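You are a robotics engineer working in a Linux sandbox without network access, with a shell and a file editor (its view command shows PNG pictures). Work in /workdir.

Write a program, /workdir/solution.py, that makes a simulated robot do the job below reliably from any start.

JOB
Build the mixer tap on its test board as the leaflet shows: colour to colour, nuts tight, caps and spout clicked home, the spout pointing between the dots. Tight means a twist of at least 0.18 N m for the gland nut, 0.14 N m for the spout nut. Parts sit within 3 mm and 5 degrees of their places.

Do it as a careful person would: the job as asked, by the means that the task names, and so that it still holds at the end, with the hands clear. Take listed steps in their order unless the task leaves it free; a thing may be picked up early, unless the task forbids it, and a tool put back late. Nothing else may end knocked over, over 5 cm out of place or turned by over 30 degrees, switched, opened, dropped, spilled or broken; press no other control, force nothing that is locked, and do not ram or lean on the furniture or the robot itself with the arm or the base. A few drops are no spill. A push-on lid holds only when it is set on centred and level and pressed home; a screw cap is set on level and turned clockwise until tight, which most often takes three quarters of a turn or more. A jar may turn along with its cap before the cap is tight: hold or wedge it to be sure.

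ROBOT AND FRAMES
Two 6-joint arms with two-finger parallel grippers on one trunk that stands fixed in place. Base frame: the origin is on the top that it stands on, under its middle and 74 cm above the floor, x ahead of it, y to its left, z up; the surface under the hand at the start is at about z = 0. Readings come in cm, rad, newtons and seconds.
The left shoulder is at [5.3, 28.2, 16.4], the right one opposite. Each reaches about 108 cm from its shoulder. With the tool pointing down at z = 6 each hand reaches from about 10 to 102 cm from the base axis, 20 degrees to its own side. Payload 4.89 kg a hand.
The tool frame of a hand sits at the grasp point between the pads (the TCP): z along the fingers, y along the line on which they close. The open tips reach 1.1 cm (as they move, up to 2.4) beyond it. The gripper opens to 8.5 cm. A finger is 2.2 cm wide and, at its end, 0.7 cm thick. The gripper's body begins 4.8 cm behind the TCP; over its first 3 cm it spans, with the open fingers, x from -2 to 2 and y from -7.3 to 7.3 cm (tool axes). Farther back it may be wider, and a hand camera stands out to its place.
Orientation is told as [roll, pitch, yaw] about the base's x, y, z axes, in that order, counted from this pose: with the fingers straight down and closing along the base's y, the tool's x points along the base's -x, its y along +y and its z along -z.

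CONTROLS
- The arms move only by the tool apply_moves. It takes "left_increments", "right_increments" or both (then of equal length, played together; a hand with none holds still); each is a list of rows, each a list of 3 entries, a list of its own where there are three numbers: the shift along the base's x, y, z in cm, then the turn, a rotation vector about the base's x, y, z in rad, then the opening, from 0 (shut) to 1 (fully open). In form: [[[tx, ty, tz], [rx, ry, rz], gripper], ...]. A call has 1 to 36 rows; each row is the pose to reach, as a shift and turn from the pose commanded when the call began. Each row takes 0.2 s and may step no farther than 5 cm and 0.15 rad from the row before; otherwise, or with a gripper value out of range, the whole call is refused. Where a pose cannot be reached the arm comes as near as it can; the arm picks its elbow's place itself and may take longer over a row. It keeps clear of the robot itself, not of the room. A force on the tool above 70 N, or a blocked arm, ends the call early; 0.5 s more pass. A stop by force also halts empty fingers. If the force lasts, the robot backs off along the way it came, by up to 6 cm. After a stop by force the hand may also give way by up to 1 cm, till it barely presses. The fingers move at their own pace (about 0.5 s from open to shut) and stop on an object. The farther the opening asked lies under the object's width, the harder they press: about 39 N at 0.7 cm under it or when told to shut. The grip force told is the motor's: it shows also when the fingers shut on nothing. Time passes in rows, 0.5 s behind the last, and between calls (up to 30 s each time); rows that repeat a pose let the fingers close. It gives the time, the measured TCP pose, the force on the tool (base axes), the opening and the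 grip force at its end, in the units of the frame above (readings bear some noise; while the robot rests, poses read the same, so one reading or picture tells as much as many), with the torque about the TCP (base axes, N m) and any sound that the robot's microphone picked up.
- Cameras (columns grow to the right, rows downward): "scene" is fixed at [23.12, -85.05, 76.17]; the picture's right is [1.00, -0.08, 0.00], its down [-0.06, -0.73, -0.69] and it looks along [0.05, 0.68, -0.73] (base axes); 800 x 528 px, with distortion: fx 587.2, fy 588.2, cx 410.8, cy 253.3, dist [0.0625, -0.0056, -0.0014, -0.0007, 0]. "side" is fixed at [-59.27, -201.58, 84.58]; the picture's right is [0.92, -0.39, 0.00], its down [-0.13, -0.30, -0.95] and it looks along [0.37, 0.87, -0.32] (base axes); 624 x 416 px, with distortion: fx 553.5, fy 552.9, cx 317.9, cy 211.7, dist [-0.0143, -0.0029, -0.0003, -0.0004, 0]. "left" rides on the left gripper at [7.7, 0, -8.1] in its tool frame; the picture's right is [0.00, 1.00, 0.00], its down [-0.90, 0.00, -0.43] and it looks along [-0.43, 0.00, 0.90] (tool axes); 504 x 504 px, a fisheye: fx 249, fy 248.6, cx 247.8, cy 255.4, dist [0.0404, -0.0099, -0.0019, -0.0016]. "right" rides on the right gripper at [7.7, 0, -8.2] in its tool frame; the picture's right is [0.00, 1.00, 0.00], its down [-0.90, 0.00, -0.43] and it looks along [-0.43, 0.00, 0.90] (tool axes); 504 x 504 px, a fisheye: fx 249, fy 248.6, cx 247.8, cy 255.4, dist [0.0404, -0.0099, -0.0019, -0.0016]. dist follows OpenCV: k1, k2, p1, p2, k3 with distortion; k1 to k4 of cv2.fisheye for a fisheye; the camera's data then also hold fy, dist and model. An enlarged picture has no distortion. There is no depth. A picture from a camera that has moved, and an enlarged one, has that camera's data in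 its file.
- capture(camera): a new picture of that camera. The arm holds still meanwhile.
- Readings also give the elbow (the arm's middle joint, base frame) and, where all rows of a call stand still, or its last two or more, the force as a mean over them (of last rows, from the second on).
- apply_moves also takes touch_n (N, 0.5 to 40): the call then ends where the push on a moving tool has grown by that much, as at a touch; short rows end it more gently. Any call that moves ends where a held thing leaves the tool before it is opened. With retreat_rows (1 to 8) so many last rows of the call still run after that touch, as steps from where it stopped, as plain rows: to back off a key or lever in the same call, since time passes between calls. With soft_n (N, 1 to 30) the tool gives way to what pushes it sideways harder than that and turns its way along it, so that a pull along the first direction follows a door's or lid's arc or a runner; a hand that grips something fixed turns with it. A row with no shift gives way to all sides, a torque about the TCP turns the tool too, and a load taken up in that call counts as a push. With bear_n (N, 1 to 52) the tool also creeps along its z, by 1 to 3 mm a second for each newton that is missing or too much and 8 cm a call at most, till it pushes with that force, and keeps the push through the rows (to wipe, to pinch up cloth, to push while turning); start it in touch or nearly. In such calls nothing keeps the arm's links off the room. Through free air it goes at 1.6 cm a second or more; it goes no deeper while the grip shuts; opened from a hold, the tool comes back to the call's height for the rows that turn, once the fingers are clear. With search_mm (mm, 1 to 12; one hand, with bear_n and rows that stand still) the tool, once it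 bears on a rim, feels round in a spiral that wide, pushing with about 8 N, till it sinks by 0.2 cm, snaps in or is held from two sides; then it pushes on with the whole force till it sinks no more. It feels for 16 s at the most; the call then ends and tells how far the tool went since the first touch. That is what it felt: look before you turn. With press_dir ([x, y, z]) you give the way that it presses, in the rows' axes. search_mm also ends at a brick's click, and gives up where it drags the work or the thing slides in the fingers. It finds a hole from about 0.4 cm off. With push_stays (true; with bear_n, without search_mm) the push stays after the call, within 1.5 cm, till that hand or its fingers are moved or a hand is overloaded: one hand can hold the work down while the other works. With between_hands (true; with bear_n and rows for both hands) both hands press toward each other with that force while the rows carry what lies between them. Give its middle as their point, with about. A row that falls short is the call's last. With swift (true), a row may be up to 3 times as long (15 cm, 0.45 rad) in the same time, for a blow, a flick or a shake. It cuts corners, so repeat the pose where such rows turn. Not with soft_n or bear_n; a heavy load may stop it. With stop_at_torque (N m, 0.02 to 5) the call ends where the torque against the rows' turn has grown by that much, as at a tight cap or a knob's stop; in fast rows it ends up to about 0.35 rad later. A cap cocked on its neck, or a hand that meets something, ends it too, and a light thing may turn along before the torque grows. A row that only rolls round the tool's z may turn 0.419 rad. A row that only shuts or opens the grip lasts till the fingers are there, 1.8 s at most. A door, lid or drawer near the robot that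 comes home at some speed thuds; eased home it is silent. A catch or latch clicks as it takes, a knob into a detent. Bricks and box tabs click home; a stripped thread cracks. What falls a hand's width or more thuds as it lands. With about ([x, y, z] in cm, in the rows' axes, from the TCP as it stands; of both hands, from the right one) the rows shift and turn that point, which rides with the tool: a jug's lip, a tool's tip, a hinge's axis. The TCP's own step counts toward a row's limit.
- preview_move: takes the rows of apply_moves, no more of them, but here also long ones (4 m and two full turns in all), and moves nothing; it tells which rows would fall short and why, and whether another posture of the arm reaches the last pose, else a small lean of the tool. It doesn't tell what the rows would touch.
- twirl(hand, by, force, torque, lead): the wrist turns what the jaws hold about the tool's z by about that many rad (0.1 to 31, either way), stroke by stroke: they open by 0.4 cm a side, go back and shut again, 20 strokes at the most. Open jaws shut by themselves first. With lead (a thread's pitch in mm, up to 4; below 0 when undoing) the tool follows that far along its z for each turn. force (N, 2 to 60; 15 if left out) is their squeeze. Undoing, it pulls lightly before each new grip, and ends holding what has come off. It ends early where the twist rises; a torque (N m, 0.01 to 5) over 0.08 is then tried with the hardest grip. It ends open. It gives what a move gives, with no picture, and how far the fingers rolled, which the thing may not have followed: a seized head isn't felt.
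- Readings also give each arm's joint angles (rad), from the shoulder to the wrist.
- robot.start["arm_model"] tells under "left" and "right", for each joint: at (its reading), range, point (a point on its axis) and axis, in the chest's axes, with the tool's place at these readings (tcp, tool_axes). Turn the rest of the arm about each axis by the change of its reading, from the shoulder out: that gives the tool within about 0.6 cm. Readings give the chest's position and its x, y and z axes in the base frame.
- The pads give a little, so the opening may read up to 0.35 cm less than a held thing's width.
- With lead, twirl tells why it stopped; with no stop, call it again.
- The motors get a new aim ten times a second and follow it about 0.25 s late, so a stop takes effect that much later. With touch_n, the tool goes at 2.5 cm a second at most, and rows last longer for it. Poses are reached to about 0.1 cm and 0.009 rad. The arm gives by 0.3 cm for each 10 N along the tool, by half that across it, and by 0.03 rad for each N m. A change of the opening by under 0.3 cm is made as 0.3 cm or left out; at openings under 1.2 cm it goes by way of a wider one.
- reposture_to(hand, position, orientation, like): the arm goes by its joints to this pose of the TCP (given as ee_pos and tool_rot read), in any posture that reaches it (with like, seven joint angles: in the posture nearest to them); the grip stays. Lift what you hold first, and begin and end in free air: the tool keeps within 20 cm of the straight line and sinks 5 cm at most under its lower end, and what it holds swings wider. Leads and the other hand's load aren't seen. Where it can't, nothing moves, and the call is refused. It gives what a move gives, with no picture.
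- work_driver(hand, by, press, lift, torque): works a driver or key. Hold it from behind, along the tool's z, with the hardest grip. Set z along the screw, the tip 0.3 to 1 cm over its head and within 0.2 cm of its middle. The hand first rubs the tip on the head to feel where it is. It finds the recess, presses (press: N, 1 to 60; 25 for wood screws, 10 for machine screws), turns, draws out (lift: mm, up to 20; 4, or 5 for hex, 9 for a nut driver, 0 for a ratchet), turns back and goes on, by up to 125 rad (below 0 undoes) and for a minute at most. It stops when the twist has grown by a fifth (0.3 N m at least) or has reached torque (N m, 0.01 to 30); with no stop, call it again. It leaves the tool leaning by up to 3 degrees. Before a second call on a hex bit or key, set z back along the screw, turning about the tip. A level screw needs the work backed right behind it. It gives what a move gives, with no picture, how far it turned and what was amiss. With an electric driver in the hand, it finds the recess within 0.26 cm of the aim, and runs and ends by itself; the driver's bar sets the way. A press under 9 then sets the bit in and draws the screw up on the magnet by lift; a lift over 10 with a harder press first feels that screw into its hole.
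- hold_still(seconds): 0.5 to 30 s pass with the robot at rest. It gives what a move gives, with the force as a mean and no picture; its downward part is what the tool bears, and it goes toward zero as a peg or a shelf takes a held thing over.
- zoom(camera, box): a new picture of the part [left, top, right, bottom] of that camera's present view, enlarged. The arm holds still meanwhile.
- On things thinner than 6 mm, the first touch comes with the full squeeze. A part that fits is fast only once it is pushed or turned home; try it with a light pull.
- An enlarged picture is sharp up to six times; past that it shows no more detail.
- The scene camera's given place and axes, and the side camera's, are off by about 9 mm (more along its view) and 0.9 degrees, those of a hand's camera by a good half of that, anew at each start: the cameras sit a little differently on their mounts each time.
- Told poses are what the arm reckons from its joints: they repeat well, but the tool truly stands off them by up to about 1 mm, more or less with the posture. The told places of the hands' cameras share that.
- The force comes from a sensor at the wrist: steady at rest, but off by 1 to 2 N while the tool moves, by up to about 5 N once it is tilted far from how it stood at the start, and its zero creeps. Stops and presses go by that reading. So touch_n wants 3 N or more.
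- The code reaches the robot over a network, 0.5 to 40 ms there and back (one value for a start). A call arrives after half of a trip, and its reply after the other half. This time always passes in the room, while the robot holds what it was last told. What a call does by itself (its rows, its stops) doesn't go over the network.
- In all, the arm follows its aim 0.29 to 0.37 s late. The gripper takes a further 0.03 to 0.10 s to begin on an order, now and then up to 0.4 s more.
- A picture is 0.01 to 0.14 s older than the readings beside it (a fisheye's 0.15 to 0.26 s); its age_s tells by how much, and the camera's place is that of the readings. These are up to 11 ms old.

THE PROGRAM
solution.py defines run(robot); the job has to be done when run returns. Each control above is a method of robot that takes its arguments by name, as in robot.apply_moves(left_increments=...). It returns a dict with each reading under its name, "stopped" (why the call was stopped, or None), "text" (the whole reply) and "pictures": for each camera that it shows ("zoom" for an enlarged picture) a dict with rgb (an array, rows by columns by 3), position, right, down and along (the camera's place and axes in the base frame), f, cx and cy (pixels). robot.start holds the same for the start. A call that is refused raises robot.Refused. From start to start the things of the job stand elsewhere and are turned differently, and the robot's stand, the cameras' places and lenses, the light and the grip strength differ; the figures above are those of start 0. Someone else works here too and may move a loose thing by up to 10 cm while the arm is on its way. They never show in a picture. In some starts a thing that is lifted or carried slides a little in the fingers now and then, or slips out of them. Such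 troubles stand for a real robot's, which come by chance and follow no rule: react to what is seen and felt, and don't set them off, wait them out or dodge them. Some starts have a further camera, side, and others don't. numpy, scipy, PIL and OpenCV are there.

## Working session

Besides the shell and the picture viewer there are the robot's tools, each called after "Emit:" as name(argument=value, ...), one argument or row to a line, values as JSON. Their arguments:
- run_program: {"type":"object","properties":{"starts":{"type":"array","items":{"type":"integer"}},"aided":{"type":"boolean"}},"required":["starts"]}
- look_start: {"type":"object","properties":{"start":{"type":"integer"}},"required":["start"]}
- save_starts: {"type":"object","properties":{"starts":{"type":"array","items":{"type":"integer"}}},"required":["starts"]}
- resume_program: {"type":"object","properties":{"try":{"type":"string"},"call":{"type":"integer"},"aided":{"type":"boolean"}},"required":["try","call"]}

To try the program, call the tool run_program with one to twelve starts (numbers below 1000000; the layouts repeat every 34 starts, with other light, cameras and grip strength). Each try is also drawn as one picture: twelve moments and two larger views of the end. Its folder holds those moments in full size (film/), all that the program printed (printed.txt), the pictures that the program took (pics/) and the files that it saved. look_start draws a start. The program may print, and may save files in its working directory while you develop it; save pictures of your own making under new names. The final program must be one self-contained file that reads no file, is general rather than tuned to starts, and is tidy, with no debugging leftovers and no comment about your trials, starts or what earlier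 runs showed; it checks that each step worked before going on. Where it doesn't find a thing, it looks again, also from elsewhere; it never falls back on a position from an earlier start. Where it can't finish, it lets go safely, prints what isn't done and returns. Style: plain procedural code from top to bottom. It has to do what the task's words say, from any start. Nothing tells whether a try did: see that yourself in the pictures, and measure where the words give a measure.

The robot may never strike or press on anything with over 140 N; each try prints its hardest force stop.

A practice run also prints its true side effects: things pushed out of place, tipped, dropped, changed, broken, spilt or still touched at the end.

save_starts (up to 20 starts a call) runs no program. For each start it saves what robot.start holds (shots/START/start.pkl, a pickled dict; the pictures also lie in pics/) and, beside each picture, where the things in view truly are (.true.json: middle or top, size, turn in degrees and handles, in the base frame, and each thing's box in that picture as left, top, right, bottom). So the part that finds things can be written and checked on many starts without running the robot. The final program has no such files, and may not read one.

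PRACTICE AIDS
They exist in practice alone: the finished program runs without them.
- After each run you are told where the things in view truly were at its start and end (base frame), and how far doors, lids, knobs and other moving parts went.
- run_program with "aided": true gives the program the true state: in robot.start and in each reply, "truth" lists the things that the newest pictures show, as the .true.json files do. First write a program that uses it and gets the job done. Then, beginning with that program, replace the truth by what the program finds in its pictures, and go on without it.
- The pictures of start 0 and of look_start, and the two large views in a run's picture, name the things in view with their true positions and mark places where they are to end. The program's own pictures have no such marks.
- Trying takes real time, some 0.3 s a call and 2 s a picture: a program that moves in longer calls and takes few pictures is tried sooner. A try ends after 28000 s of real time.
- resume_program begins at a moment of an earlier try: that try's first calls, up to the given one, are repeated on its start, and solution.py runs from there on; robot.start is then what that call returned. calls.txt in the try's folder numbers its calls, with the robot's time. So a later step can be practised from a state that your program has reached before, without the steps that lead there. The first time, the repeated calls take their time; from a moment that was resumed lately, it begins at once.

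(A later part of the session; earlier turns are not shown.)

```bash
cd /workdir && cat src/a_head.py src/b_shapes.py src/c_vision.py
```

```text
"""Builds the mixer tap on its test board, following the leaflet.

Lengths are in cm, angles in rad. A pose is a pair (position, 3x3 axes). A part's own frame has its
origin in the middle of its foot and z up its axis.
"""
import re
from collections import namedtuple
from itertools import islice

import cv2
import numpy as np
from scipy.optimize import least_squares
from scipy.spatial.distance import cdist
from scipy.spatial.transform import Rotation

S = {}  # what is known during a run: robot, readings, commanded poses, pictures and found things

PI = np.pi
EYE = np.eye(3)
X, Y, Z = EYE
DOWN = np.diag([-1.0, 1.0, -1.0])
HALF_TURN = np.zeros(3), np.diag([-1.0, -1.0, 1.0])
SIDE = {"left": 1, "right": -1}
OTHER = {"left": "right", "right": "left"}


# ---------------------------------------------------------------- geometry

def turn(vector):
    return Rotation.from_rotvec(vector).as_matrix()


def rotvec(axes):
    return Rotation.from_matrix(axes).as_rotvec()


def wrap(angle):
    return (angle + PI) % (2 * PI) - PI


def length(vector):
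    return np.linalg.norm(vector, axis=-1)


def unit(vector):
    return vector / (length(vector)[..., None] + 1e-12)


def heading(vector):
    return np.arctan2(vector[1], vector[0])


def circle(radius, height):
    return turn(np.arange(24)[:, None] * PI / 12 * Z) @ [radius, 0, height]


def chain(outer, inner):
    return outer[0] + outer[1] @ inner[0], outer[1] @ inner[1]


def inverse(pose):
    return -pose[1].T @ pose[0], pose[1].T


def shifted(pose, shift):
    return pose[0] + shift, pose[1]


def blend(start, goal, share):
    return start[0] + share * (goal[0] - start[0]), turn(share * rotvec(goal[1] @ start[1].T)) @ start[1]


def tilt(pose):
    return np.arccos(np.clip(pose[1][2, 2], -1, 1))


# ---------------------------------------------------------------- shapes of the parts

def turned(profile, at=(0, 0, 0), axes=EYE, creases=True):
    """A solid of revolution from its (radius, height) profile, listed anticlockwise."""
    profile = np.array(profile, float)
    cells = np.round(profile * 50).astype(np.int32) + [0, 2]
    inside = np.zeros(cells.max(0)[::-1] + 3, np.uint8)
    inside = cv2.erode(cv2.fillPoly(inside, [cells], 1), np.ones((3, 3)))
    return {"profile": profile, "pose": (np.array(at, float), axes), "inside": inside > 0, "creases": creases}


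def rod(start, end, radius, creases=True):
    along = np.subtract(end, start)
    axes = Rotation.align_vectors([unit(along)], [Z])[0].as_matrix()
    return turned([(0, 0), (radius, 0), (radius, length(along)), (0, length(along))], start, axes, creases)


def frame(corners):
    """The straight edges that join these corners."""
    return [rod(a, b, 0.04, False) for a, b in zip(corners, corners[1:] + corners[:1])]


SPAN = 7.5  # from the middle of the tap to either union
BOARD_TOP = 1.8
DOTS = [(-4.5, 0, BOARD_TOP), (-4.5, -2 * SPAN, BOARD_TOP)]  # the board's origin lies under its left union
UNION = [(0, 0), (1.25, 0), (1.25, 3.1), (1.15, 3.23), (0.7, 3.23), (0.7, 4.4), (0.6, 4.6), (0.48, 4.6), (0, 4.6)]
END_COLUMN = [(1.3, 0), (1.9, 0), (1.9, 5.3), (1.54, 5.3), (1.54, 5.9), (1.46, 6.18), (1.22, 6.18), (1.16, 6.05),
              (1.16, 3.0), (0, 3.0), (0, 2.8), (1.3, 2.2)]
MID_COLUMN = [(0, 2.9), (1.9, 2.9), (1.9, 5.3), (1.6, 5.3), (1.6, 5.9), (1.52, 6.18), (1.33, 6.18), (1.27, 6.05),
              (1.27, 3.6), (0, 3.6)]
NECK = [(5.5 - 5.5 * np.cos(angle), 0, 13.5 + 5.5 * np.sin(angle)) for angle in np.linspace(0, PI, 13)]
SHAPES = {
    "board": [turned(UNION, (0, y, BOARD_TOP)) for y in (0, -2 * SPAN)]
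             + [turned([(0, 0), (0.9, 0)], dot) for dot in DOTS],
    "leaflet": frame([(0, 21, 0.3), (0, -21, 0.3), (14, -21, 26.6), (14, 21, 26.6)]),
    "union": [turned(UNION)],
    "end column": [turned(END_COLUMN)],
    "middle column": [turned(MID_COLUMN)],
    "stem": [turned([(0, 6.3), (0.4, 6.3), (0.4, 6.88), (0.32, 7.0), (0, 7.0)])],
    "wall rose": [turned([(1.55, 0), (2.8, 0), (2.8, 0.9), (1.8, 1.5), (1.3, 1.5), (1.3, 0.2)])],
    "union seal": [turned([(0.82, 0), (1.2, 0.03), (1.2, 0.75), (0.82, 0.8), (0.75, 0.68), (0.75, 0.12)])],
    "mixer body": [turned(END_COLUMN, (SPAN, 0, 0)), turned(MID_COLUMN), turned(END_COLUMN, (-SPAN, 0, 0)),
                   rod((1.5, 0, 4.15), (6, 0, 4.15), 1.05, False), rod((-6, 0, 4.15), (-1.5, 0, 4.15), 1.05, False)],
    "cartridge": [turned([(0, 0), (1.1, 0.1), (1.1, 2.95), (0.7, 3.0), (0.7, 4.35), (0.4, 4.4), (0.4, 6.88),
                          (0.32, 7.0), (0, 7.0)])],
    "gland nut": [turned([(1.55, 0), (1.87, 0), (1.87, 1.4), (0.85, 1.4), (0.78, 1.27), (0.78, 0.85),
                          (1.55, 0.85)])],
    "spout bush": [turned([(0.95, 0), (1.18, 0.1), (1.18, 3.15), (1.01, 3.2), (0.95, 3.05)])],
    "spout ring": [turned([(1.31, 0), (1.57, 0.05), (1.57, 0.73), (1.31, 0.8), (1.25, 0.68), (1.25, 0.12)])],
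    "spout nut": [turned([(1.65, 0), (1.97, 0), (1.97, 2.0), (1.03, 2.0), (0.97, 1.86), (0.97, 1.5),
                          (1.65, 1.5)])],
    "valve cover": [turned([(2.0, 0), (2.3, 0), (2.3, 1.0), (1.3, 2.0), (0.77, 2.0), (0.77, 1.0), (2.0, 1.0)])],
    "cross lever": [turned([(0.47, 0.1), (1.1, 0.05), (1.1, 1.74), (0.55, 1.8), (0.47, 1.65)]),
                    rod((0.9, 0, 1.0), (3.4, 0, 1.0), 0.38), rod((-3.4, 0, 1.0), (-0.9, 0, 1.0), 0.38)],
    "index cap": [turned([(0.45, 0), (0.95, 0), (0.95, 0.88), (0.75, 1.1), (0, 1.1), (0, 0.6), (0.45, 0.6)])],
    "spout": [turned([(0, 0), (0.88, 0), (0.88, 3.0), (1.3, 3.0), (1.3, 3.8), (0, 3.8)]),
              rod((0, 0, 3.8), NECK[0], 0.9, False), rod((11, 0, 12.1), NECK[-1], 0.9, False),
              rod((11, 0, 10.5), (11, 0, 12.1), 1.05)] + [rod(a, b, 0.9, False) for a, b in zip(NECK, NECK[1:])],
    "stand": [turned([(0, 0), (2.62, 0), (2.62, 3.1), (0, 3.1)])],
}
LONG = {"mixer body": 9.4, "cross lever": 3.4, "spout": 12.0}  # how far the parts that aren't round reach out
SOFT = ("union seal", "spout ring")
EITHER_WAY_UP = SOFT + ("spout bush",)


def height_of(shape, up=Z):
    """How far the shape reaches along this direction of its own frame."""
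    return max(chain(piece["pose"], (z * Z, EYE))[0] @ up + r * length(np.cross(piece["pose"][1][:, 2], up))
               for piece in shape for r, z in piece["profile"])


def middle_of(shape):
    return np.array([height_of(shape, axis) - height_of(shape, -axis) for axis in EYE]) / 2


def radius_of(kind):
    return LONG.get(kind, SHAPES[kind][0]["profile"][:, 0].max())


def resting(shape, axes, place):
    """The pose in which the shape, turned to these axes, rests with its middle over a point of a level surface."""
    return place - axes @ middle_of(shape) * [1, 1, 0] + height_of(shape, -axes[2]) * Z, axes


def place_of(thing):
    """The point under the thing's middle, at the height of its lowest point."""
    origin, axes = thing["pose"]
    return origin - resting(thing["shape"], axes, np.zeros(3))[0]


def focus_of(thing):
    """The middle and the half width of a close picture of the thing."""
    height = height_of(thing["shape"])
    return thing["pose"][0] + 0.65 * height * thing["pose"][1][:, 2], max(radius_of(thing["kind"]), 0.35 * height) + 1.5


# ---------------------------------------------------------------- measuring in pictures

def camera(picture):
    return chain(picture["told"], S["fix"][picture["hand"]])


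def project(picture, points):
    eye, axes = camera(picture)
    seen = (points - eye) @ axes
    return seen[..., :2] / np.maximum(seen[..., 2:], 1e-3) * picture["f"] + picture["centre"]


def sample(image, pixels):
    """The image's values at an array (m, n, 2) of pixel positions; zero outside it."""
    return cv2.remap(image, np.clip(pixels, -9, 9999).astype(np.float32), None, cv2.INTER_LINEAR)


def edge_field(image, blur):
    """Per pixel, the colour gradient squared: its two double-angle components and its size."""
    smooth = cv2.GaussianBlur(image.astype(np.float32), (0, 0), blur)
    gx, gy = (cv2.Sobel(smooth, -1, i, 1 - i, scale=blur / 8) for i in (1, 0))
    xx, yy, xy = (gx * gx).sum(2), (gy * gy).sum(2), (gx * gy).sum(2)
    return np.dstack([xx - yy, 2 * xy, xx + yy])


def edges_of(picture, blur):
    blur = round(2 * max(blur, 1.0)) / 2
    if blur not in picture["edges"]:
        picture["edges"][blur] = edge_field(picture["rgb"], blur)
    return picture["edges"][blur]


def tip_reach(gap):
    """How far the finger tips stand beyond the TCP at this gap."""
    return 2.42 - 5.715 + np.sqrt(5.715 ** 2 - (gap / 2 - 0.64) ** 2)


def in_sight(picture, points):
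    """Which points lie inside the picture and are not behind the gripper."""
    pixels = project(picture, points)
    free = ((pixels > 3) & (pixels < len(picture["rgb"]) - 4)).all(-1)
    eye = S["mount"][picture["hand"]][0]
    rays = (points - picture["tool"][0]) @ picture["tool"][1] - eye
    for face in (1.2, 0.0, -1.2):
        share = (face - eye[0]) / np.minimum(rays[..., 0], -1e-6)
        wide, deep = abs(eye[1] + share * rays[..., 1]), eye[2] + share * rays[..., 2]
        back = tip_reach(picture["gap"]) + 0.1 - deep
        thick = 1.7 + 1.5 * np.maximum(back - 3.5, 0)
        finger = (back > 0) & (wide > picture["gap"] / 2 - 0.08) & (wide < picture["gap"] / 2 + thick)
        free &= ~((share < 1) & (finger | (deep < -3)))
    return free


def outline(shape, pose, picture, spacing=0.12):
    """Points and directions of the shape's edges that this picture can show."""
    eye = chain(inverse(pose), camera(picture))[0]
    points, tangents = [], []
    for piece in shape:
        origin, axes = piece["pose"]
        view = (eye - origin) @ axes
        for (r, z), (r2, z2) in zip(piece["profile"], np.roll(piece["profile"], -1, 0)):
            if r > 0 and piece["creases"]:
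                angle = np.linspace(0, 2 * PI, int(2 * PI * r / spacing) + 4, endpoint=False)
                spoke = np.c_[np.cos(angle), np.sin(angle), 0 * angle]
                points.append((r * spoke + z * Z) @ axes.T + origin)
                tangents.append(np.cross(Z, spoke) @ axes.T)
            if z2 - z > 0.3 and r > 0:
                grazing = (r + (r2 - r) * (view[2] - z) / (z2 - z)) / (length(view[:2]) + 1e-9)
                for sign in (-1, 1) if abs(grazing) < 1 else ():
                    spoke = turn(Z * (heading(view) + sign * np.arccos(grazing)))[:, 0]
                    line = np.linspace(r * spoke + z * Z, r2 * spoke + z2 * Z, int((z2 - z) / spacing) + 3)
                    points.append(line[1:-1] @ axes.T + origin)
                    tangents.append(unit(line[2:] - line[:-2]) @ axes.T)
    points, tangents = np.vstack(points), np.vstack(tangents)
    steps = np.cumsum(np.linspace(0.06, 0.25, 44))
    rays = points[:, None] + unit(eye - points)[:, None] * steps[:, None]
    visible = in_sight(picture, points @ pose[1].T + pose[0])
    for piece in shape:
        local = (rays[visible] - piece["pose"][0]) @ piece["pose"][1]
        rows, columns = piece["inside"].shape
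        row = np.clip(local[..., 2] * 50 + 2.5, 0, rows - 1).astype(int)
        column = np.minimum(np.hypot(local[..., 0], local[..., 1]) * 50 + 0.5, columns - 1).astype(int)
        visible[visible] = ~piece["inside"][row, column].any(1)
    return points[visible], tangents[visible]


def drawn(picture, pose, points, tangents):
    """Where an outline falls in the picture, and its normals there."""
    pixels = project(picture, points @ pose[1].T + pose[0])
    along = unit(project(picture, (points + 0.01 * tangents) @ pose[1].T + pose[0]) - pixels)
    return pixels, along[:, ::-1] * [1, -1]


def across(field, normals):
    """The part of the sampled edge field that lies across the outline, less the part along it."""
    nx, ny = normals.T
    return field[..., 0] * (nx * nx - ny * ny) + field[..., 1] * 2 * nx * ny


def slide_match(shape, pose, picture, reach, plane=(X, Y)):
    """Slides the shape in a plane to where its outline fits best. Gives that pose and the fit, 0 to 1."""
    scale = picture["f"] / length(pose[0] - camera(picture)[0])
    while True:
        step = max(reach / 14, 1 / scale)
        points, tangents = outline(shape, pose, picture)
        if len(points) < 20:
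            return pose, 0.0
        normals = drawn(picture, pose, points, tangents)[1]
        grid = np.arange(-np.ceil(reach / step), np.ceil(reach / step) + 1) * step
        shifts = (grid[:, None, None] * plane[0] + grid[:, None] * plane[1]).reshape(-1, 3)
        pixels = project(picture, points @ pose[1].T + pose[0] + shifts[:, None])
        field = sample(edges_of(picture, 0.45 * step * scale), pixels)
        fits = (across(field, normals) / (field[..., 2] + 12)).mean(1)
        pose = shifted(pose, shifts[fits.argmax()])
        if step * scale < 1.6:
            return pose, float(fits.max())
        reach = 2.5 * step


def spin_match(shape, pose, picture):
    """Turns the shape about the upright through its origin to where its outline fits best."""
    yaws = np.arange(-PI / 12, PI / 12, 0.02)
    trials = []
    for sector in np.arange(12) * PI / 6:
        points, tangents = outline(shape, (pose[0], turn(sector * Z) @ pose[1]), picture, 0.25)
        for axes in turn((sector + yaws)[:, None] * Z) @ pose[1] if len(points) else ():
            pixels, normals = drawn(picture, (pose[0], axes), points, tangents)
            field = sample(edges_of(picture, 1.5), pixels[None])
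            trials.append(((across(field, normals) / (field[..., 2] + 12) - 0.15).sum(), axes))
    return pose[0], max(trials, key=lambda trial: trial[0], default=pose)[1]


def nearest_edges(field, pixels, normals, window):
    """For each outline pixel, the offset along its normal to the edge beside it, and that edge's weight."""
    offsets = np.arange(-window - 0.5, window + 0.6, 0.5)
    strip = sample(field, pixels + offsets[:, None, None] * normals)
    strength = cv2.GaussianBlur(np.sqrt(np.maximum(across(strip, normals), 0)), (1, 5), 0)
    low, mid, high = strength[:-2], strength[1:-1], strength[2:]
    peaks = mid * ((mid >= low) & (mid > high))
    best = (peaks / (1 + (offsets[1:-1, None] / window * 1.5) ** 2)).argmax(0), np.arange(len(pixels))
    fraction = (high - low)[best] / np.maximum(2 * (2 * mid - low - high)[best], 1e-6)
    return offsets[1:-1][best[0]] + 0.5 * np.clip(fraction, -1, 1), peaks[best] ** 2 / (peaks[best] ** 2 + 30)


def refine(shape, pose, pictures, shifts=(X, Y), turns=(), windows=(5, 3, 2)):
    """Fits the shape's outline to the pictures' edges, free along and about the given directions."""
    freedoms = np.array([np.r_[v, 0, 0, 0] for v in shifts] + [np.r_[0, 0, 0, v] for v in turns])
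    fields = [edges_of(picture, 1.0) for picture in pictures]
    for window in windows:
        outlines = [outline(shape, pose, picture, 0.08) for picture in pictures]
        if min(len(points) for points, _ in outlines) < 20:
            return pose, 0.0
        for _ in range(4):
            slopes, errors, weights = [], [], []
            for picture, field, (points, tangents) in zip(pictures, fields, outlines):
                pixels, normals = drawn(picture, pose, points, tangents)
                error, weight = nearest_edges(field, pixels, normals, window)
                arms = points @ pose[1].T
                moves = freedoms[:, None, :3] + np.cross(freedoms[:, None, 3:], arms)
                slopes.append(((project(picture, pose[0] + arms + 1e-4 * moves) - pixels) * normals).sum(2).T * 1e4)
                errors.append(error)
                weights.append(weight / (1 + (2 * error / window) ** 2))
            slope, error, weight = np.vstack(slopes), np.concatenate(errors), np.concatenate(weights)
            normal = (slope.T * weight) @ slope + 100 * np.eye(len(freedoms))
            change = np.linalg.solve(normal, slope.T @ (weight * error)) @ freedoms
            pose = pose[0] + change[:3], turn(change[3:]) @ pose[1]
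    return pose, float(min(weight.mean() for weight in weights))
```

```bash
cd /workdir && cat src/d_plan.py src/e_move.py
```

```text
# ---------------------------------------------------------------- arms, obstacles and paths

UPPER_ARM, FOREARM, WRIST_AHEAD, WRIST_INWARD, TOOL_LENGTH = 42.5, 39.2, 10.0, 13.4, 24.2


def shoulder(hand):
    return np.array([6.0, 42.0 * SIDE[hand], 16.4])


def polar(hand, pose):
    """A tool pose as (wrist radius, azimuth of the arm, wrist height, pitch, roll, yaw) in the arm's plane."""
    wrist = pose[0] - TOOL_LENGTH * pose[1][:, 2] - shoulder(hand)
    radius = max(length(wrist[:2]), WRIST_INWARD)
    azimuth = wrap(heading(wrist) + SIDE[hand] * np.arcsin(WRIST_INWARD / radius))
    angles = Rotation.from_matrix(turn(-azimuth * Z) @ pose[1] @ DOWN).as_euler("YXZ")
    return np.r_[radius, azimuth, wrist[2], angles]


def arm_points(hand, path):
    """For rows of polar coordinates: elbow, forearm end, wrist, TCP, tool axes, inward direction, reachability."""
    radius, azimuth, height, pitch, _, yaw = path.T[:, :, None]
    ahead = np.cos(azimuth) * X + np.sin(azimuth) * Y
    inward = SIDE[hand] * np.cross(ahead, Z)
    out = np.sqrt(radius ** 2 - WRIST_INWARD ** 2)
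    wrist = shoulder(hand) + out * ahead + WRIST_INWARD * inward + height * Z
    out, height = out - WRIST_AHEAD * np.cos(pitch), height + WRIST_AHEAD * np.sin(pitch)
    bend = np.arccos(np.clip((out ** 2 + height ** 2 - UPPER_ARM ** 2 - FOREARM ** 2) / (2 * UPPER_ARM * FOREARM), -1, 1))
    lift = np.arctan2(out, height) - np.arctan2(FOREARM * np.sin(bend), UPPER_ARM + FOREARM * np.cos(bend))
    elbow = shoulder(hand) + UPPER_ARM * (np.sin(lift) * ahead + np.cos(lift) * Z)
    axes = turn(azimuth * Z) @ Rotation.from_euler("YXZ", path[:, 3:]).as_matrix() @ DOWN
    within = (bend > 0.3) & (bend < 2.82) & (abs(azimuth) < 2.93) & (abs(yaw) < 3.02) & (radius > 21.3)
    return elbow, shoulder(hand) + out * ahead + height * Z, wrist, wrist + TOOL_LENGTH * axes[:, :, 2], axes, inward, within


def gripper_balls(gap):
    """Balls (x, y, z, radius) that cover fingers, gripper, camera and wrist, in the tool frame."""
    side, tip = gap / 2, tip_reach(gap)
    half = [(x, side + 0.35, tip - 0.38, 0.38) for x in (-0.75, 0, 0.75)]
    half += [(x, side + 0.68, tip - back, 0.68) for x in (-0.5, 0.5) for back in (1.2, 2.2, 3.2)]
    half += [(0, side + 1.9, tip - 4.9, 1.5), (0, 3.7 + 0.58 * side, -4.6 - 0.45 * side, 1.7),
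             (0, 4.7 + 0.2 * side, -6.3 - 0.56 * side, 1.9), (7.9, 1.0, -9.7, 2.5)]
    middle = [(0, 0, -7.5, 2.7), (-3.8, 0, -9.7, 2.6)] + [(0, 0, z, 4.4) for z in (-11, -15, -19, -23, -26.5)]
    return np.vstack([half, np.array(half) * [1, -1, 1, 1], middle])


def arm_balls(hand, path, gap):
    """Balls that cover the upper arm, the forearm and the hand with its load, for each row of the path."""
    elbow, end, wrist, tcp, axes, inward, _ = arm_points(hand, path)
    root = shoulder(hand) + 0 * elbow

    def link(start, stop, radius, count):
        centres = np.linspace(start, stop, count, axis=1)
        return np.dstack([centres, np.full(centres.shape[:2], radius)])

    upper = np.hstack([link(root + 5 * inward, root + 15 * inward, 6.5, 3),
                       link(root + 13.8 * inward, elbow + 13.8 * inward, 5.2, 10),
                       link(elbow + inward, elbow + 15 * inward, 6.5, 3)])
    fore = np.hstack([link(elbow + 0.7 * inward, end + 0.7 * inward, 4.7, 10),
                      link(end - 1.5 * inward, end + WRIST_INWARD * inward, 4.7, 4),
                      link(1.2 * (end + WRIST_INWARD * inward) - 0.2 * wrist, wrist, 4.7, 3)])
    local = np.vstack([gripper_balls(gap), S["load"][hand]])
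    tool = np.dstack([tcp[:, None] + local[:, :3] @ axes.transpose(0, 2, 1), np.tile(local[:, 3], (len(path), 1))])
    return upper, fore, tool


def solid(centre, half=(0, 0, 0), axes=EYE, rim=0.0, ball=0.0):
    """An obstacle: a box, grown by rim about its z axis (a cylinder) and by ball all round."""
    return np.r_[centre, half, rim, ball, np.ravel(axes)]


def solids_of(shape, pose):
    """Two cylinders for each piece of the shape: its widest part and what stands on that."""
    solids = []
    for piece in shape:
        radii, heights = piece["profile"].T
        waist = heights[radii > 0.7 * radii.max()].max()
        origin, axes = chain(pose, piece["pose"])
        for low, high in ((heights.min(), waist), (waist, heights.max())):
            if high > low:
                radius = radii[heights > low].max()
                solids.append(solid(origin + axes[:, 2] * (low + high) / 2, (0, 0, (high - low) / 2), axes, radius))
    return solids


def balls_of(cylinders):
    """Balls that fill the cylinders: a row for a slim one, a ring for a flat one."""
    balls = []
    for cylinder in cylinders:
        half, rim = cylinder[5:7]
        places = ([turn(k * PI / 4 * Z)[:, 0] * (rim - half) for k in range(8)] if half < 0.9 * rim
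                  else np.linspace((rim - half) * Z, (half - rim) * Z, int(half / rim) + 2))
        balls += [np.r_[cylinder[:3] + cylinder[8:].reshape(3, 3) @ place, min(half, rim)] for place in places]
    return np.array(balls)


def gaps(balls, solids):
    """The free distance from each ball to the nearest solid."""
    solids = np.array(solids)
    flat = balls.reshape(-1, 4)
    bound = length(solids[:, 3:6]) + solids[:, 6] + solids[:, 7]
    i, j = np.nonzero(cdist(flat[:, :3], solids[:, :3]) - flat[:, 3:] - bound < 4)
    beyond = np.maximum(abs(np.einsum("nk,nkl->nl", flat[i, :3] - solids[j, :3], solids[j, 8:].reshape(-1, 3, 3)))
                        - solids[j, 3:6], 0)
    apart = np.hypot(np.maximum(length(beyond[:, :2]) - solids[j, 6], 0), beyond[:, 2]) - solids[j, 7] - flat[i, 3]
    nearest = np.full(len(flat), 4.0)
    np.minimum.at(nearest, i, apart)
    return nearest.reshape(balls.shape[:-1])


def obstacles(hand, but=(), parking=None):
    """Everything this hand has to keep clear of, but for the given things; the other hand where it is, or parked."""
    other = OTHER[hand]
    solids = [solid(shoulder(h) * [1, 1, 0] + z * Z, (0, 0, z), rim=rim, ball=ball)
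              for h in SIDE for z, rim, ball in ((1.9, 5.3, 4.6), (10.0, 2.5, 5.3))]
    solids += [solid((0, 0, 4), (0, 0, 4), rim=5.5), solid((-2, 0, 10), (8, 0, 0), ball=3.5),
               solid((-7, 0, 42), (0, 0, 33), turn(-0.25 * Y), ball=3.5)]
    balls = np.hstack(arm_balls(other, polar(other, parking or S["aim"][other])[None], S["gap"][other]))[0]
    solids += [solid(ball[:3], ball=ball[3] + 1.0) for ball in balls]
    for thing in S["things"]:
        if not any(thing is spared for spared in but) and thing is not S["held"][hand]:
            solids += solids_of(thing["shape"], thing["pose"])
    return solids + S["fixtures"]


def clearance(hand, path, gap, solids):
    """The least free distance around the arm for each row of the path; below zero where it can't be taken."""
    upper, fore, tool = arm_balls(hand, path, gap)
    free = gaps(np.hstack([upper[:, 2:], fore, tool]), solids).min(1)
    own = (length(tool[:, :, None, :3] - upper[:, None, :, :3]) - tool[:, :, None, 3] - upper[:, None, :, 3]).min((1, 2))
    table = np.where(tool[..., 3] > 1, tool[..., 2] - tool[..., 3], 4)[:, :len(gripper_balls(gap))].min(1)
    return np.where(arm_points(hand, path)[-1][:, 0], np.min([free, own - 1.5, table], 0), -9.0)


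def pose_clearance(hand, poses, gap, solids):
    return clearance(hand, np.array([polar(hand, pose) for pose in poses]), gap, solids)


def through(waypoints, step):
    """Rows of polar coordinates through the waypoints, about step cm apart at the hand."""
    rows = []
    for start, stop in zip(waypoints, waypoints[1:]):
        change = abs(stop - start)
        way = length(change[:3] * [1.45, max(start[0], stop[0]) * 1.3, 1]) + TOOL_LENGTH * length(change[3:5])
        spin = abs(stop[1] + stop[5] - start[1] - start[5]) + length(change[3:5]) + change[1] * length(stop[3:5] + start[3:5])
        count = int(np.ceil(max(way, 32 * spin) / step - 1e-4))
        rows += list(np.linspace(start, stop, count + 1)[1:])
    return np.array(rows or waypoints[-1:])


def way_out(hand, pose, gap, solids):
    """The polar coordinates of the pose and of a place near it from which the hand is free to rise."""
    room = pose_clearance(hand, [pose], gap, solids)[0]
    for shift in [np.zeros(3), -8 * pose[1][:, 2], *circle(4, 1)[::3], *circle(9, 2)[::3]]:
        way = [polar(hand, shifted(pose, step)) for step in (0, shift, shift + 14 * Z)]
        if clearance(hand, through(way, 1.5), gap, solids).min() > min(room - 0.1, 0.5):
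            return way[:2]
    return way[:1]


def routes(hand, start, goal, gap, solids):
    """Yields the polar waypoints of clear ways between two poses (out, up, across, down, in), the shortest first."""
    ends = pose_clearance(hand, [start, goal], gap, solids)
    if ends[1] < 0:
        return
    out, back = (way_out(hand, pose, gap, solids) for pose in (start, goal))
    ways = [[out[0], back[0]]] if length(goal[0] - start[0]) < 8 else []
    for radius in (None, 38, 55, 27):
        for rise in (0, 2, 4, 7, 11, 16, 22, 30):
            height = min(max(out[-1][2], back[-1][2]) + rise, 56)
            over = [np.r_[end[:2], height, end[3:]] for end in (out[-1], back[-1])]
            detour = [np.r_[radius, point[1:]] for point in over] if radius else []
            ways.append([*out, over[0], *detour, over[1], *back[::-1]])
    for wanted in (1.0, 0.2):
        for way in ways:
            free = clearance(hand, through(way, 2.0), gap, solids)
            if (free >= np.minimum(ends[0] - 0.1 + 0.2 * wanted * np.arange(len(free)), min(wanted, ends[1] - 0.1))).all():
                yield way


# ---------------------------------------------------------------- moving and looking

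SETTLE = 6  # rows at rest before the wrist stands still enough for a picture
PARKINGS = (2.4, 2.88, 2.0, 1.6, 1.2, 0.8, 0.4)  # the angles by which an idle arm may be swung outward


def act(control, **arguments):
    reply = getattr(S["robot"], control)(**arguments)
    if "left_ee_pos" in reply:
        S["reading"] = reply
    S["heard"] += reply.get("heard") or ""
    return reply


def told_pose(hand):
    axes = Rotation.from_euler("xyz", S["reading"][hand + "_tool_rot"]).as_matrix() @ DOWN
    return np.array(S["reading"][hand + "_ee_pos"], float), axes


def told_camera(shot):
    axes = Rotation.from_matrix(np.transpose([shot["right"], shot["down"], shot["along"]])).as_matrix()
    return np.array(shot["position"], float), axes


def force(hand):
    return np.array(S["reading"][hand + "_ft_force"], float)


def finger_gap(hand):
    return S["reading"][hand + "_finger_gap"]


def rows_for(hand, poses):
    place, axes = S["aim"][hand]
    rows, before = [], np.zeros(3)
    for goal, goal_axes in poses:
        spin = rotvec(goal_axes @ axes.T)
        before = min((spin + laps * 2 * PI * unit(spin) for laps in (0, -1, 1)), key=lambda v: length(v - before))
        rows.append([(goal - place).tolist(), before.tolist(), float(np.clip(S["jaws"][hand] / 8.5, 0, 1))])
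    return {hand + "_increments": rows}


def follow(hand, poses, settle=2, **options):
    """Takes the tool through the poses, one a row, and lets it settle. Tells whether it came through unhindered."""
    for first in range(0, len(poses), 22):
        part = poses[first:first + 22] + poses[-1:] * (settle if first + 22 >= len(poses) else 0)
        reply = act("apply_moves", **rows_for(hand, part), **options)
        if reply["stopped"] and "row's line" in reply["stopped"]:
            line = unit(part[-1][0] - S["aim"][hand][0])
            S["aim"][hand] = shifted(part[-1], line * ((told_pose(hand)[0] - part[-1][0]) @ line))
            return False
        if reply["stopped"] or any("out of reach" in key for key in reply):
            S["aim"][hand] = told_pose(hand)
            return False
        S["aim"][hand] = part[-1]
    if settle >= SETTLE:
        S["aim"][hand] = blend(S["aim"][hand], told_pose(hand), 0.25)
    return True


def straight(hand, goal, step=3.0, **options):
    start = S["aim"][hand]
    count = int(max(length(goal[0] - start[0]) / step, length(rotvec(goal[1] @ start[1].T)) / 0.13)) + 1
    return follow(hand, [blend(start, goal, (row + 1) / count) for row in range(count)], **options)


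def rise(hand, height, step=3.0, **options):
    return straight(hand, shifted(S["aim"][hand], height * Z), step, **options)


def push(hand, stop, limit):
    """Pushes down step by step, giving way sideways, till something snaps, the TCP stands firm near the height stop
    or the push reaches the limit. Eases off again and gives how far over that height it ended."""
    rest, height, snaps = force(hand), told_pose(hand)[0][2], S["heard"].count("snap")
    for _ in range(40):
        give = np.clip(0.012 * (force(hand) - rest), -0.1, 0.1) * [1, 1, 0]
        moved = straight(hand, shifted(S["aim"][hand], give - 0.25 * Z), 0.13, settle=0)
        before, height = height, told_pose(hand)[0][2]
        load = (force(hand) - rest)[2]
        firm = before - height < 0.07 and height < stop + 0.15 and load > 0.4 * limit
        if not moved or firm or load > limit or height < stop - 0.3 or S["heard"].count("snap") > snaps:
            break
    rise(hand, max(height - S["aim"][hand][0][2] - 0.05, 0), 0.3)
    return height - stop


def set_jaws(hand, gap):
    S["jaws"][hand] = gap
    follow(hand, [S["aim"][hand]] * 2)
    S["gap"][hand] = finger_gap(hand)
    if length(told_pose(hand)[0] - S["aim"][hand][0]) > 0.15:
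        S["aim"][hand] = told_pose(hand)


def way_to(hand, goal, *onward):
    """The poses of a clear way to the goal that the arm can follow, and go on from to the onward poses; or None."""
    for waypoints in islice(routes(hand, S["aim"][hand], goal, S["gap"][hand], obstacles(hand)), 12):
        poses = list(zip(*arm_points(hand, through(waypoints, 3.6))[3:5]))
        some = poses[::-(len(poses) // 28 + 1)][::-1]
        shortfall = act("preview_move", **rows_for(hand, some + list(onward))).get(hand + " hand would fall short")
        if not shortfall:
            return poses
        row = min(int(re.search(r"\d+", shortfall)[0]), len(some))
        if length(some[row - 1][0] - goal[0]) < 6:
            break
    return None


def travel(hand, goal):
    """Takes the hand to a pose by a clear way. Tells whether it got there."""
    poses = way_to(hand, goal)
    return poses is not None and follow(hand, poses, SETTLE)


def look(hand, point, half):
    """An enlarged picture from the hand's camera that shows half cm around the point."""
    eye, axes = chain(S["aim"][hand], S["mount"][hand])
    lens = S["lens"][hand]
    centre = (point - eye) @ axes
    right = unit(np.cross(Y, centre))
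    down = unit(np.cross(centre, right))
    rays = unit(centre + half * np.array([right, -right, down, -down]))
    angle = np.arccos(rays[:, 2:])
    angle = angle * (1 + lens["dist"][0] * angle ** 2 + lens["dist"][1] * angle ** 4)
    pixels = unit(rays[:, :2]) * angle * lens["f"] + [lens["cx"], lens["cy"]]
    size = np.clip(np.ptp(pixels, axis=0).max() / 2, 42, 200)
    middle = np.clip(pixels.mean(0), size, 504 - size)
    box = np.r_[middle - size, middle + size].round().astype(int).tolist()
    shot = act("zoom", camera=hand, box=box)["pictures"]["zoom"]
    return {"rgb": np.asarray(shot["rgb"]), "f": shot["f"], "centre": np.array([shot["cx"], shot["cy"]]),
            "hand": hand, "told": told_camera(shot), "tool": told_pose(hand), "gap": S["gap"][hand],
            "at": np.array(point), "half": half, "edges": {}}


def upright(yaw):
    return turn(yaw * Z) @ DOWN


def eye_at(hand, eye, axes):
    """The tool pose with these axes that puts the hand's camera at the given place."""
    return eye - axes @ S["mount"][hand][0], axes


def swung_to(hand, radius, azimuth):
    """The pose high over the table with the arm swung outward by this angle."""
    tcp, axes = arm_points(hand, np.array([[radius, azimuth * SIDE[hand], 45.8, 0, 0, 0]]))[3:5]
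    return tcp[0], axes[0]


def parkings(hand):
    """The poses out of the way that this hand can get to, the handiest first."""
    poses, solids = [swung_to(hand, 40, azimuth) for azimuth in PARKINGS], obstacles(hand)
    return [pose for pose in poses if next(routes(hand, S["aim"][hand], pose, S["gap"][hand], solids), None)]


def park(hand, poses=None):
    """Takes the hand to the first of the poses that it can get to. Tells whether there was one."""
    return any(length(pose[0] - S["aim"][hand][0]) < 1 or travel(hand, pose) for pose in poses or parkings(hand))


def look_down_on(hand, point, half, axes):
    """A picture from straight over the point, or from as near that as the hand can go. None if it can't."""
    for aside in ((0, 0), (3, 0), (2, 5), (2, -5), (8, 6), (8, -6), (14, 0)):
        for height in (12, 15, 19, 25):
            eye = point + max(height, 2 * half) * Z + upright(heading(-axes[:, 0])) @ np.r_[aside, 0]
            pose = eye_at(hand, eye, axes)
            if pose_clearance(hand, [pose], S["gap"][hand], obstacles(hand))[0] > 0.5 and travel(hand, pose):
                return look(hand, point, half)
    return None


def views_of(hand, point, half, count):
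    """Up to so many pictures of the point: one from above, the others aslant from different sides."""
    axes = upright(heading(S["aim"][hand][1][:, 1]) - PI / 2)
    above = look_down_on(hand, point, half, axes) or look_down_on(hand, point, half, upright(polar(hand, (point, DOWN))[1]))
    pictures, start = [above] if above else [], S["aim"][hand]
    for step in circle(max(6.5, half), 0)[[2, 18, 10, 22, 6, 14, 0, 4, 8, 12, 16, 20]]:
        pose = shifted(start, start[1] @ step + Z)
        if not 0 < len(pictures) < count:
            break
        if min(length(picture["tool"][0] - pose[0]) for picture in pictures) > length(step) and travel(hand, pose):
            pictures.append(look(hand, point, half))
    return pictures
```

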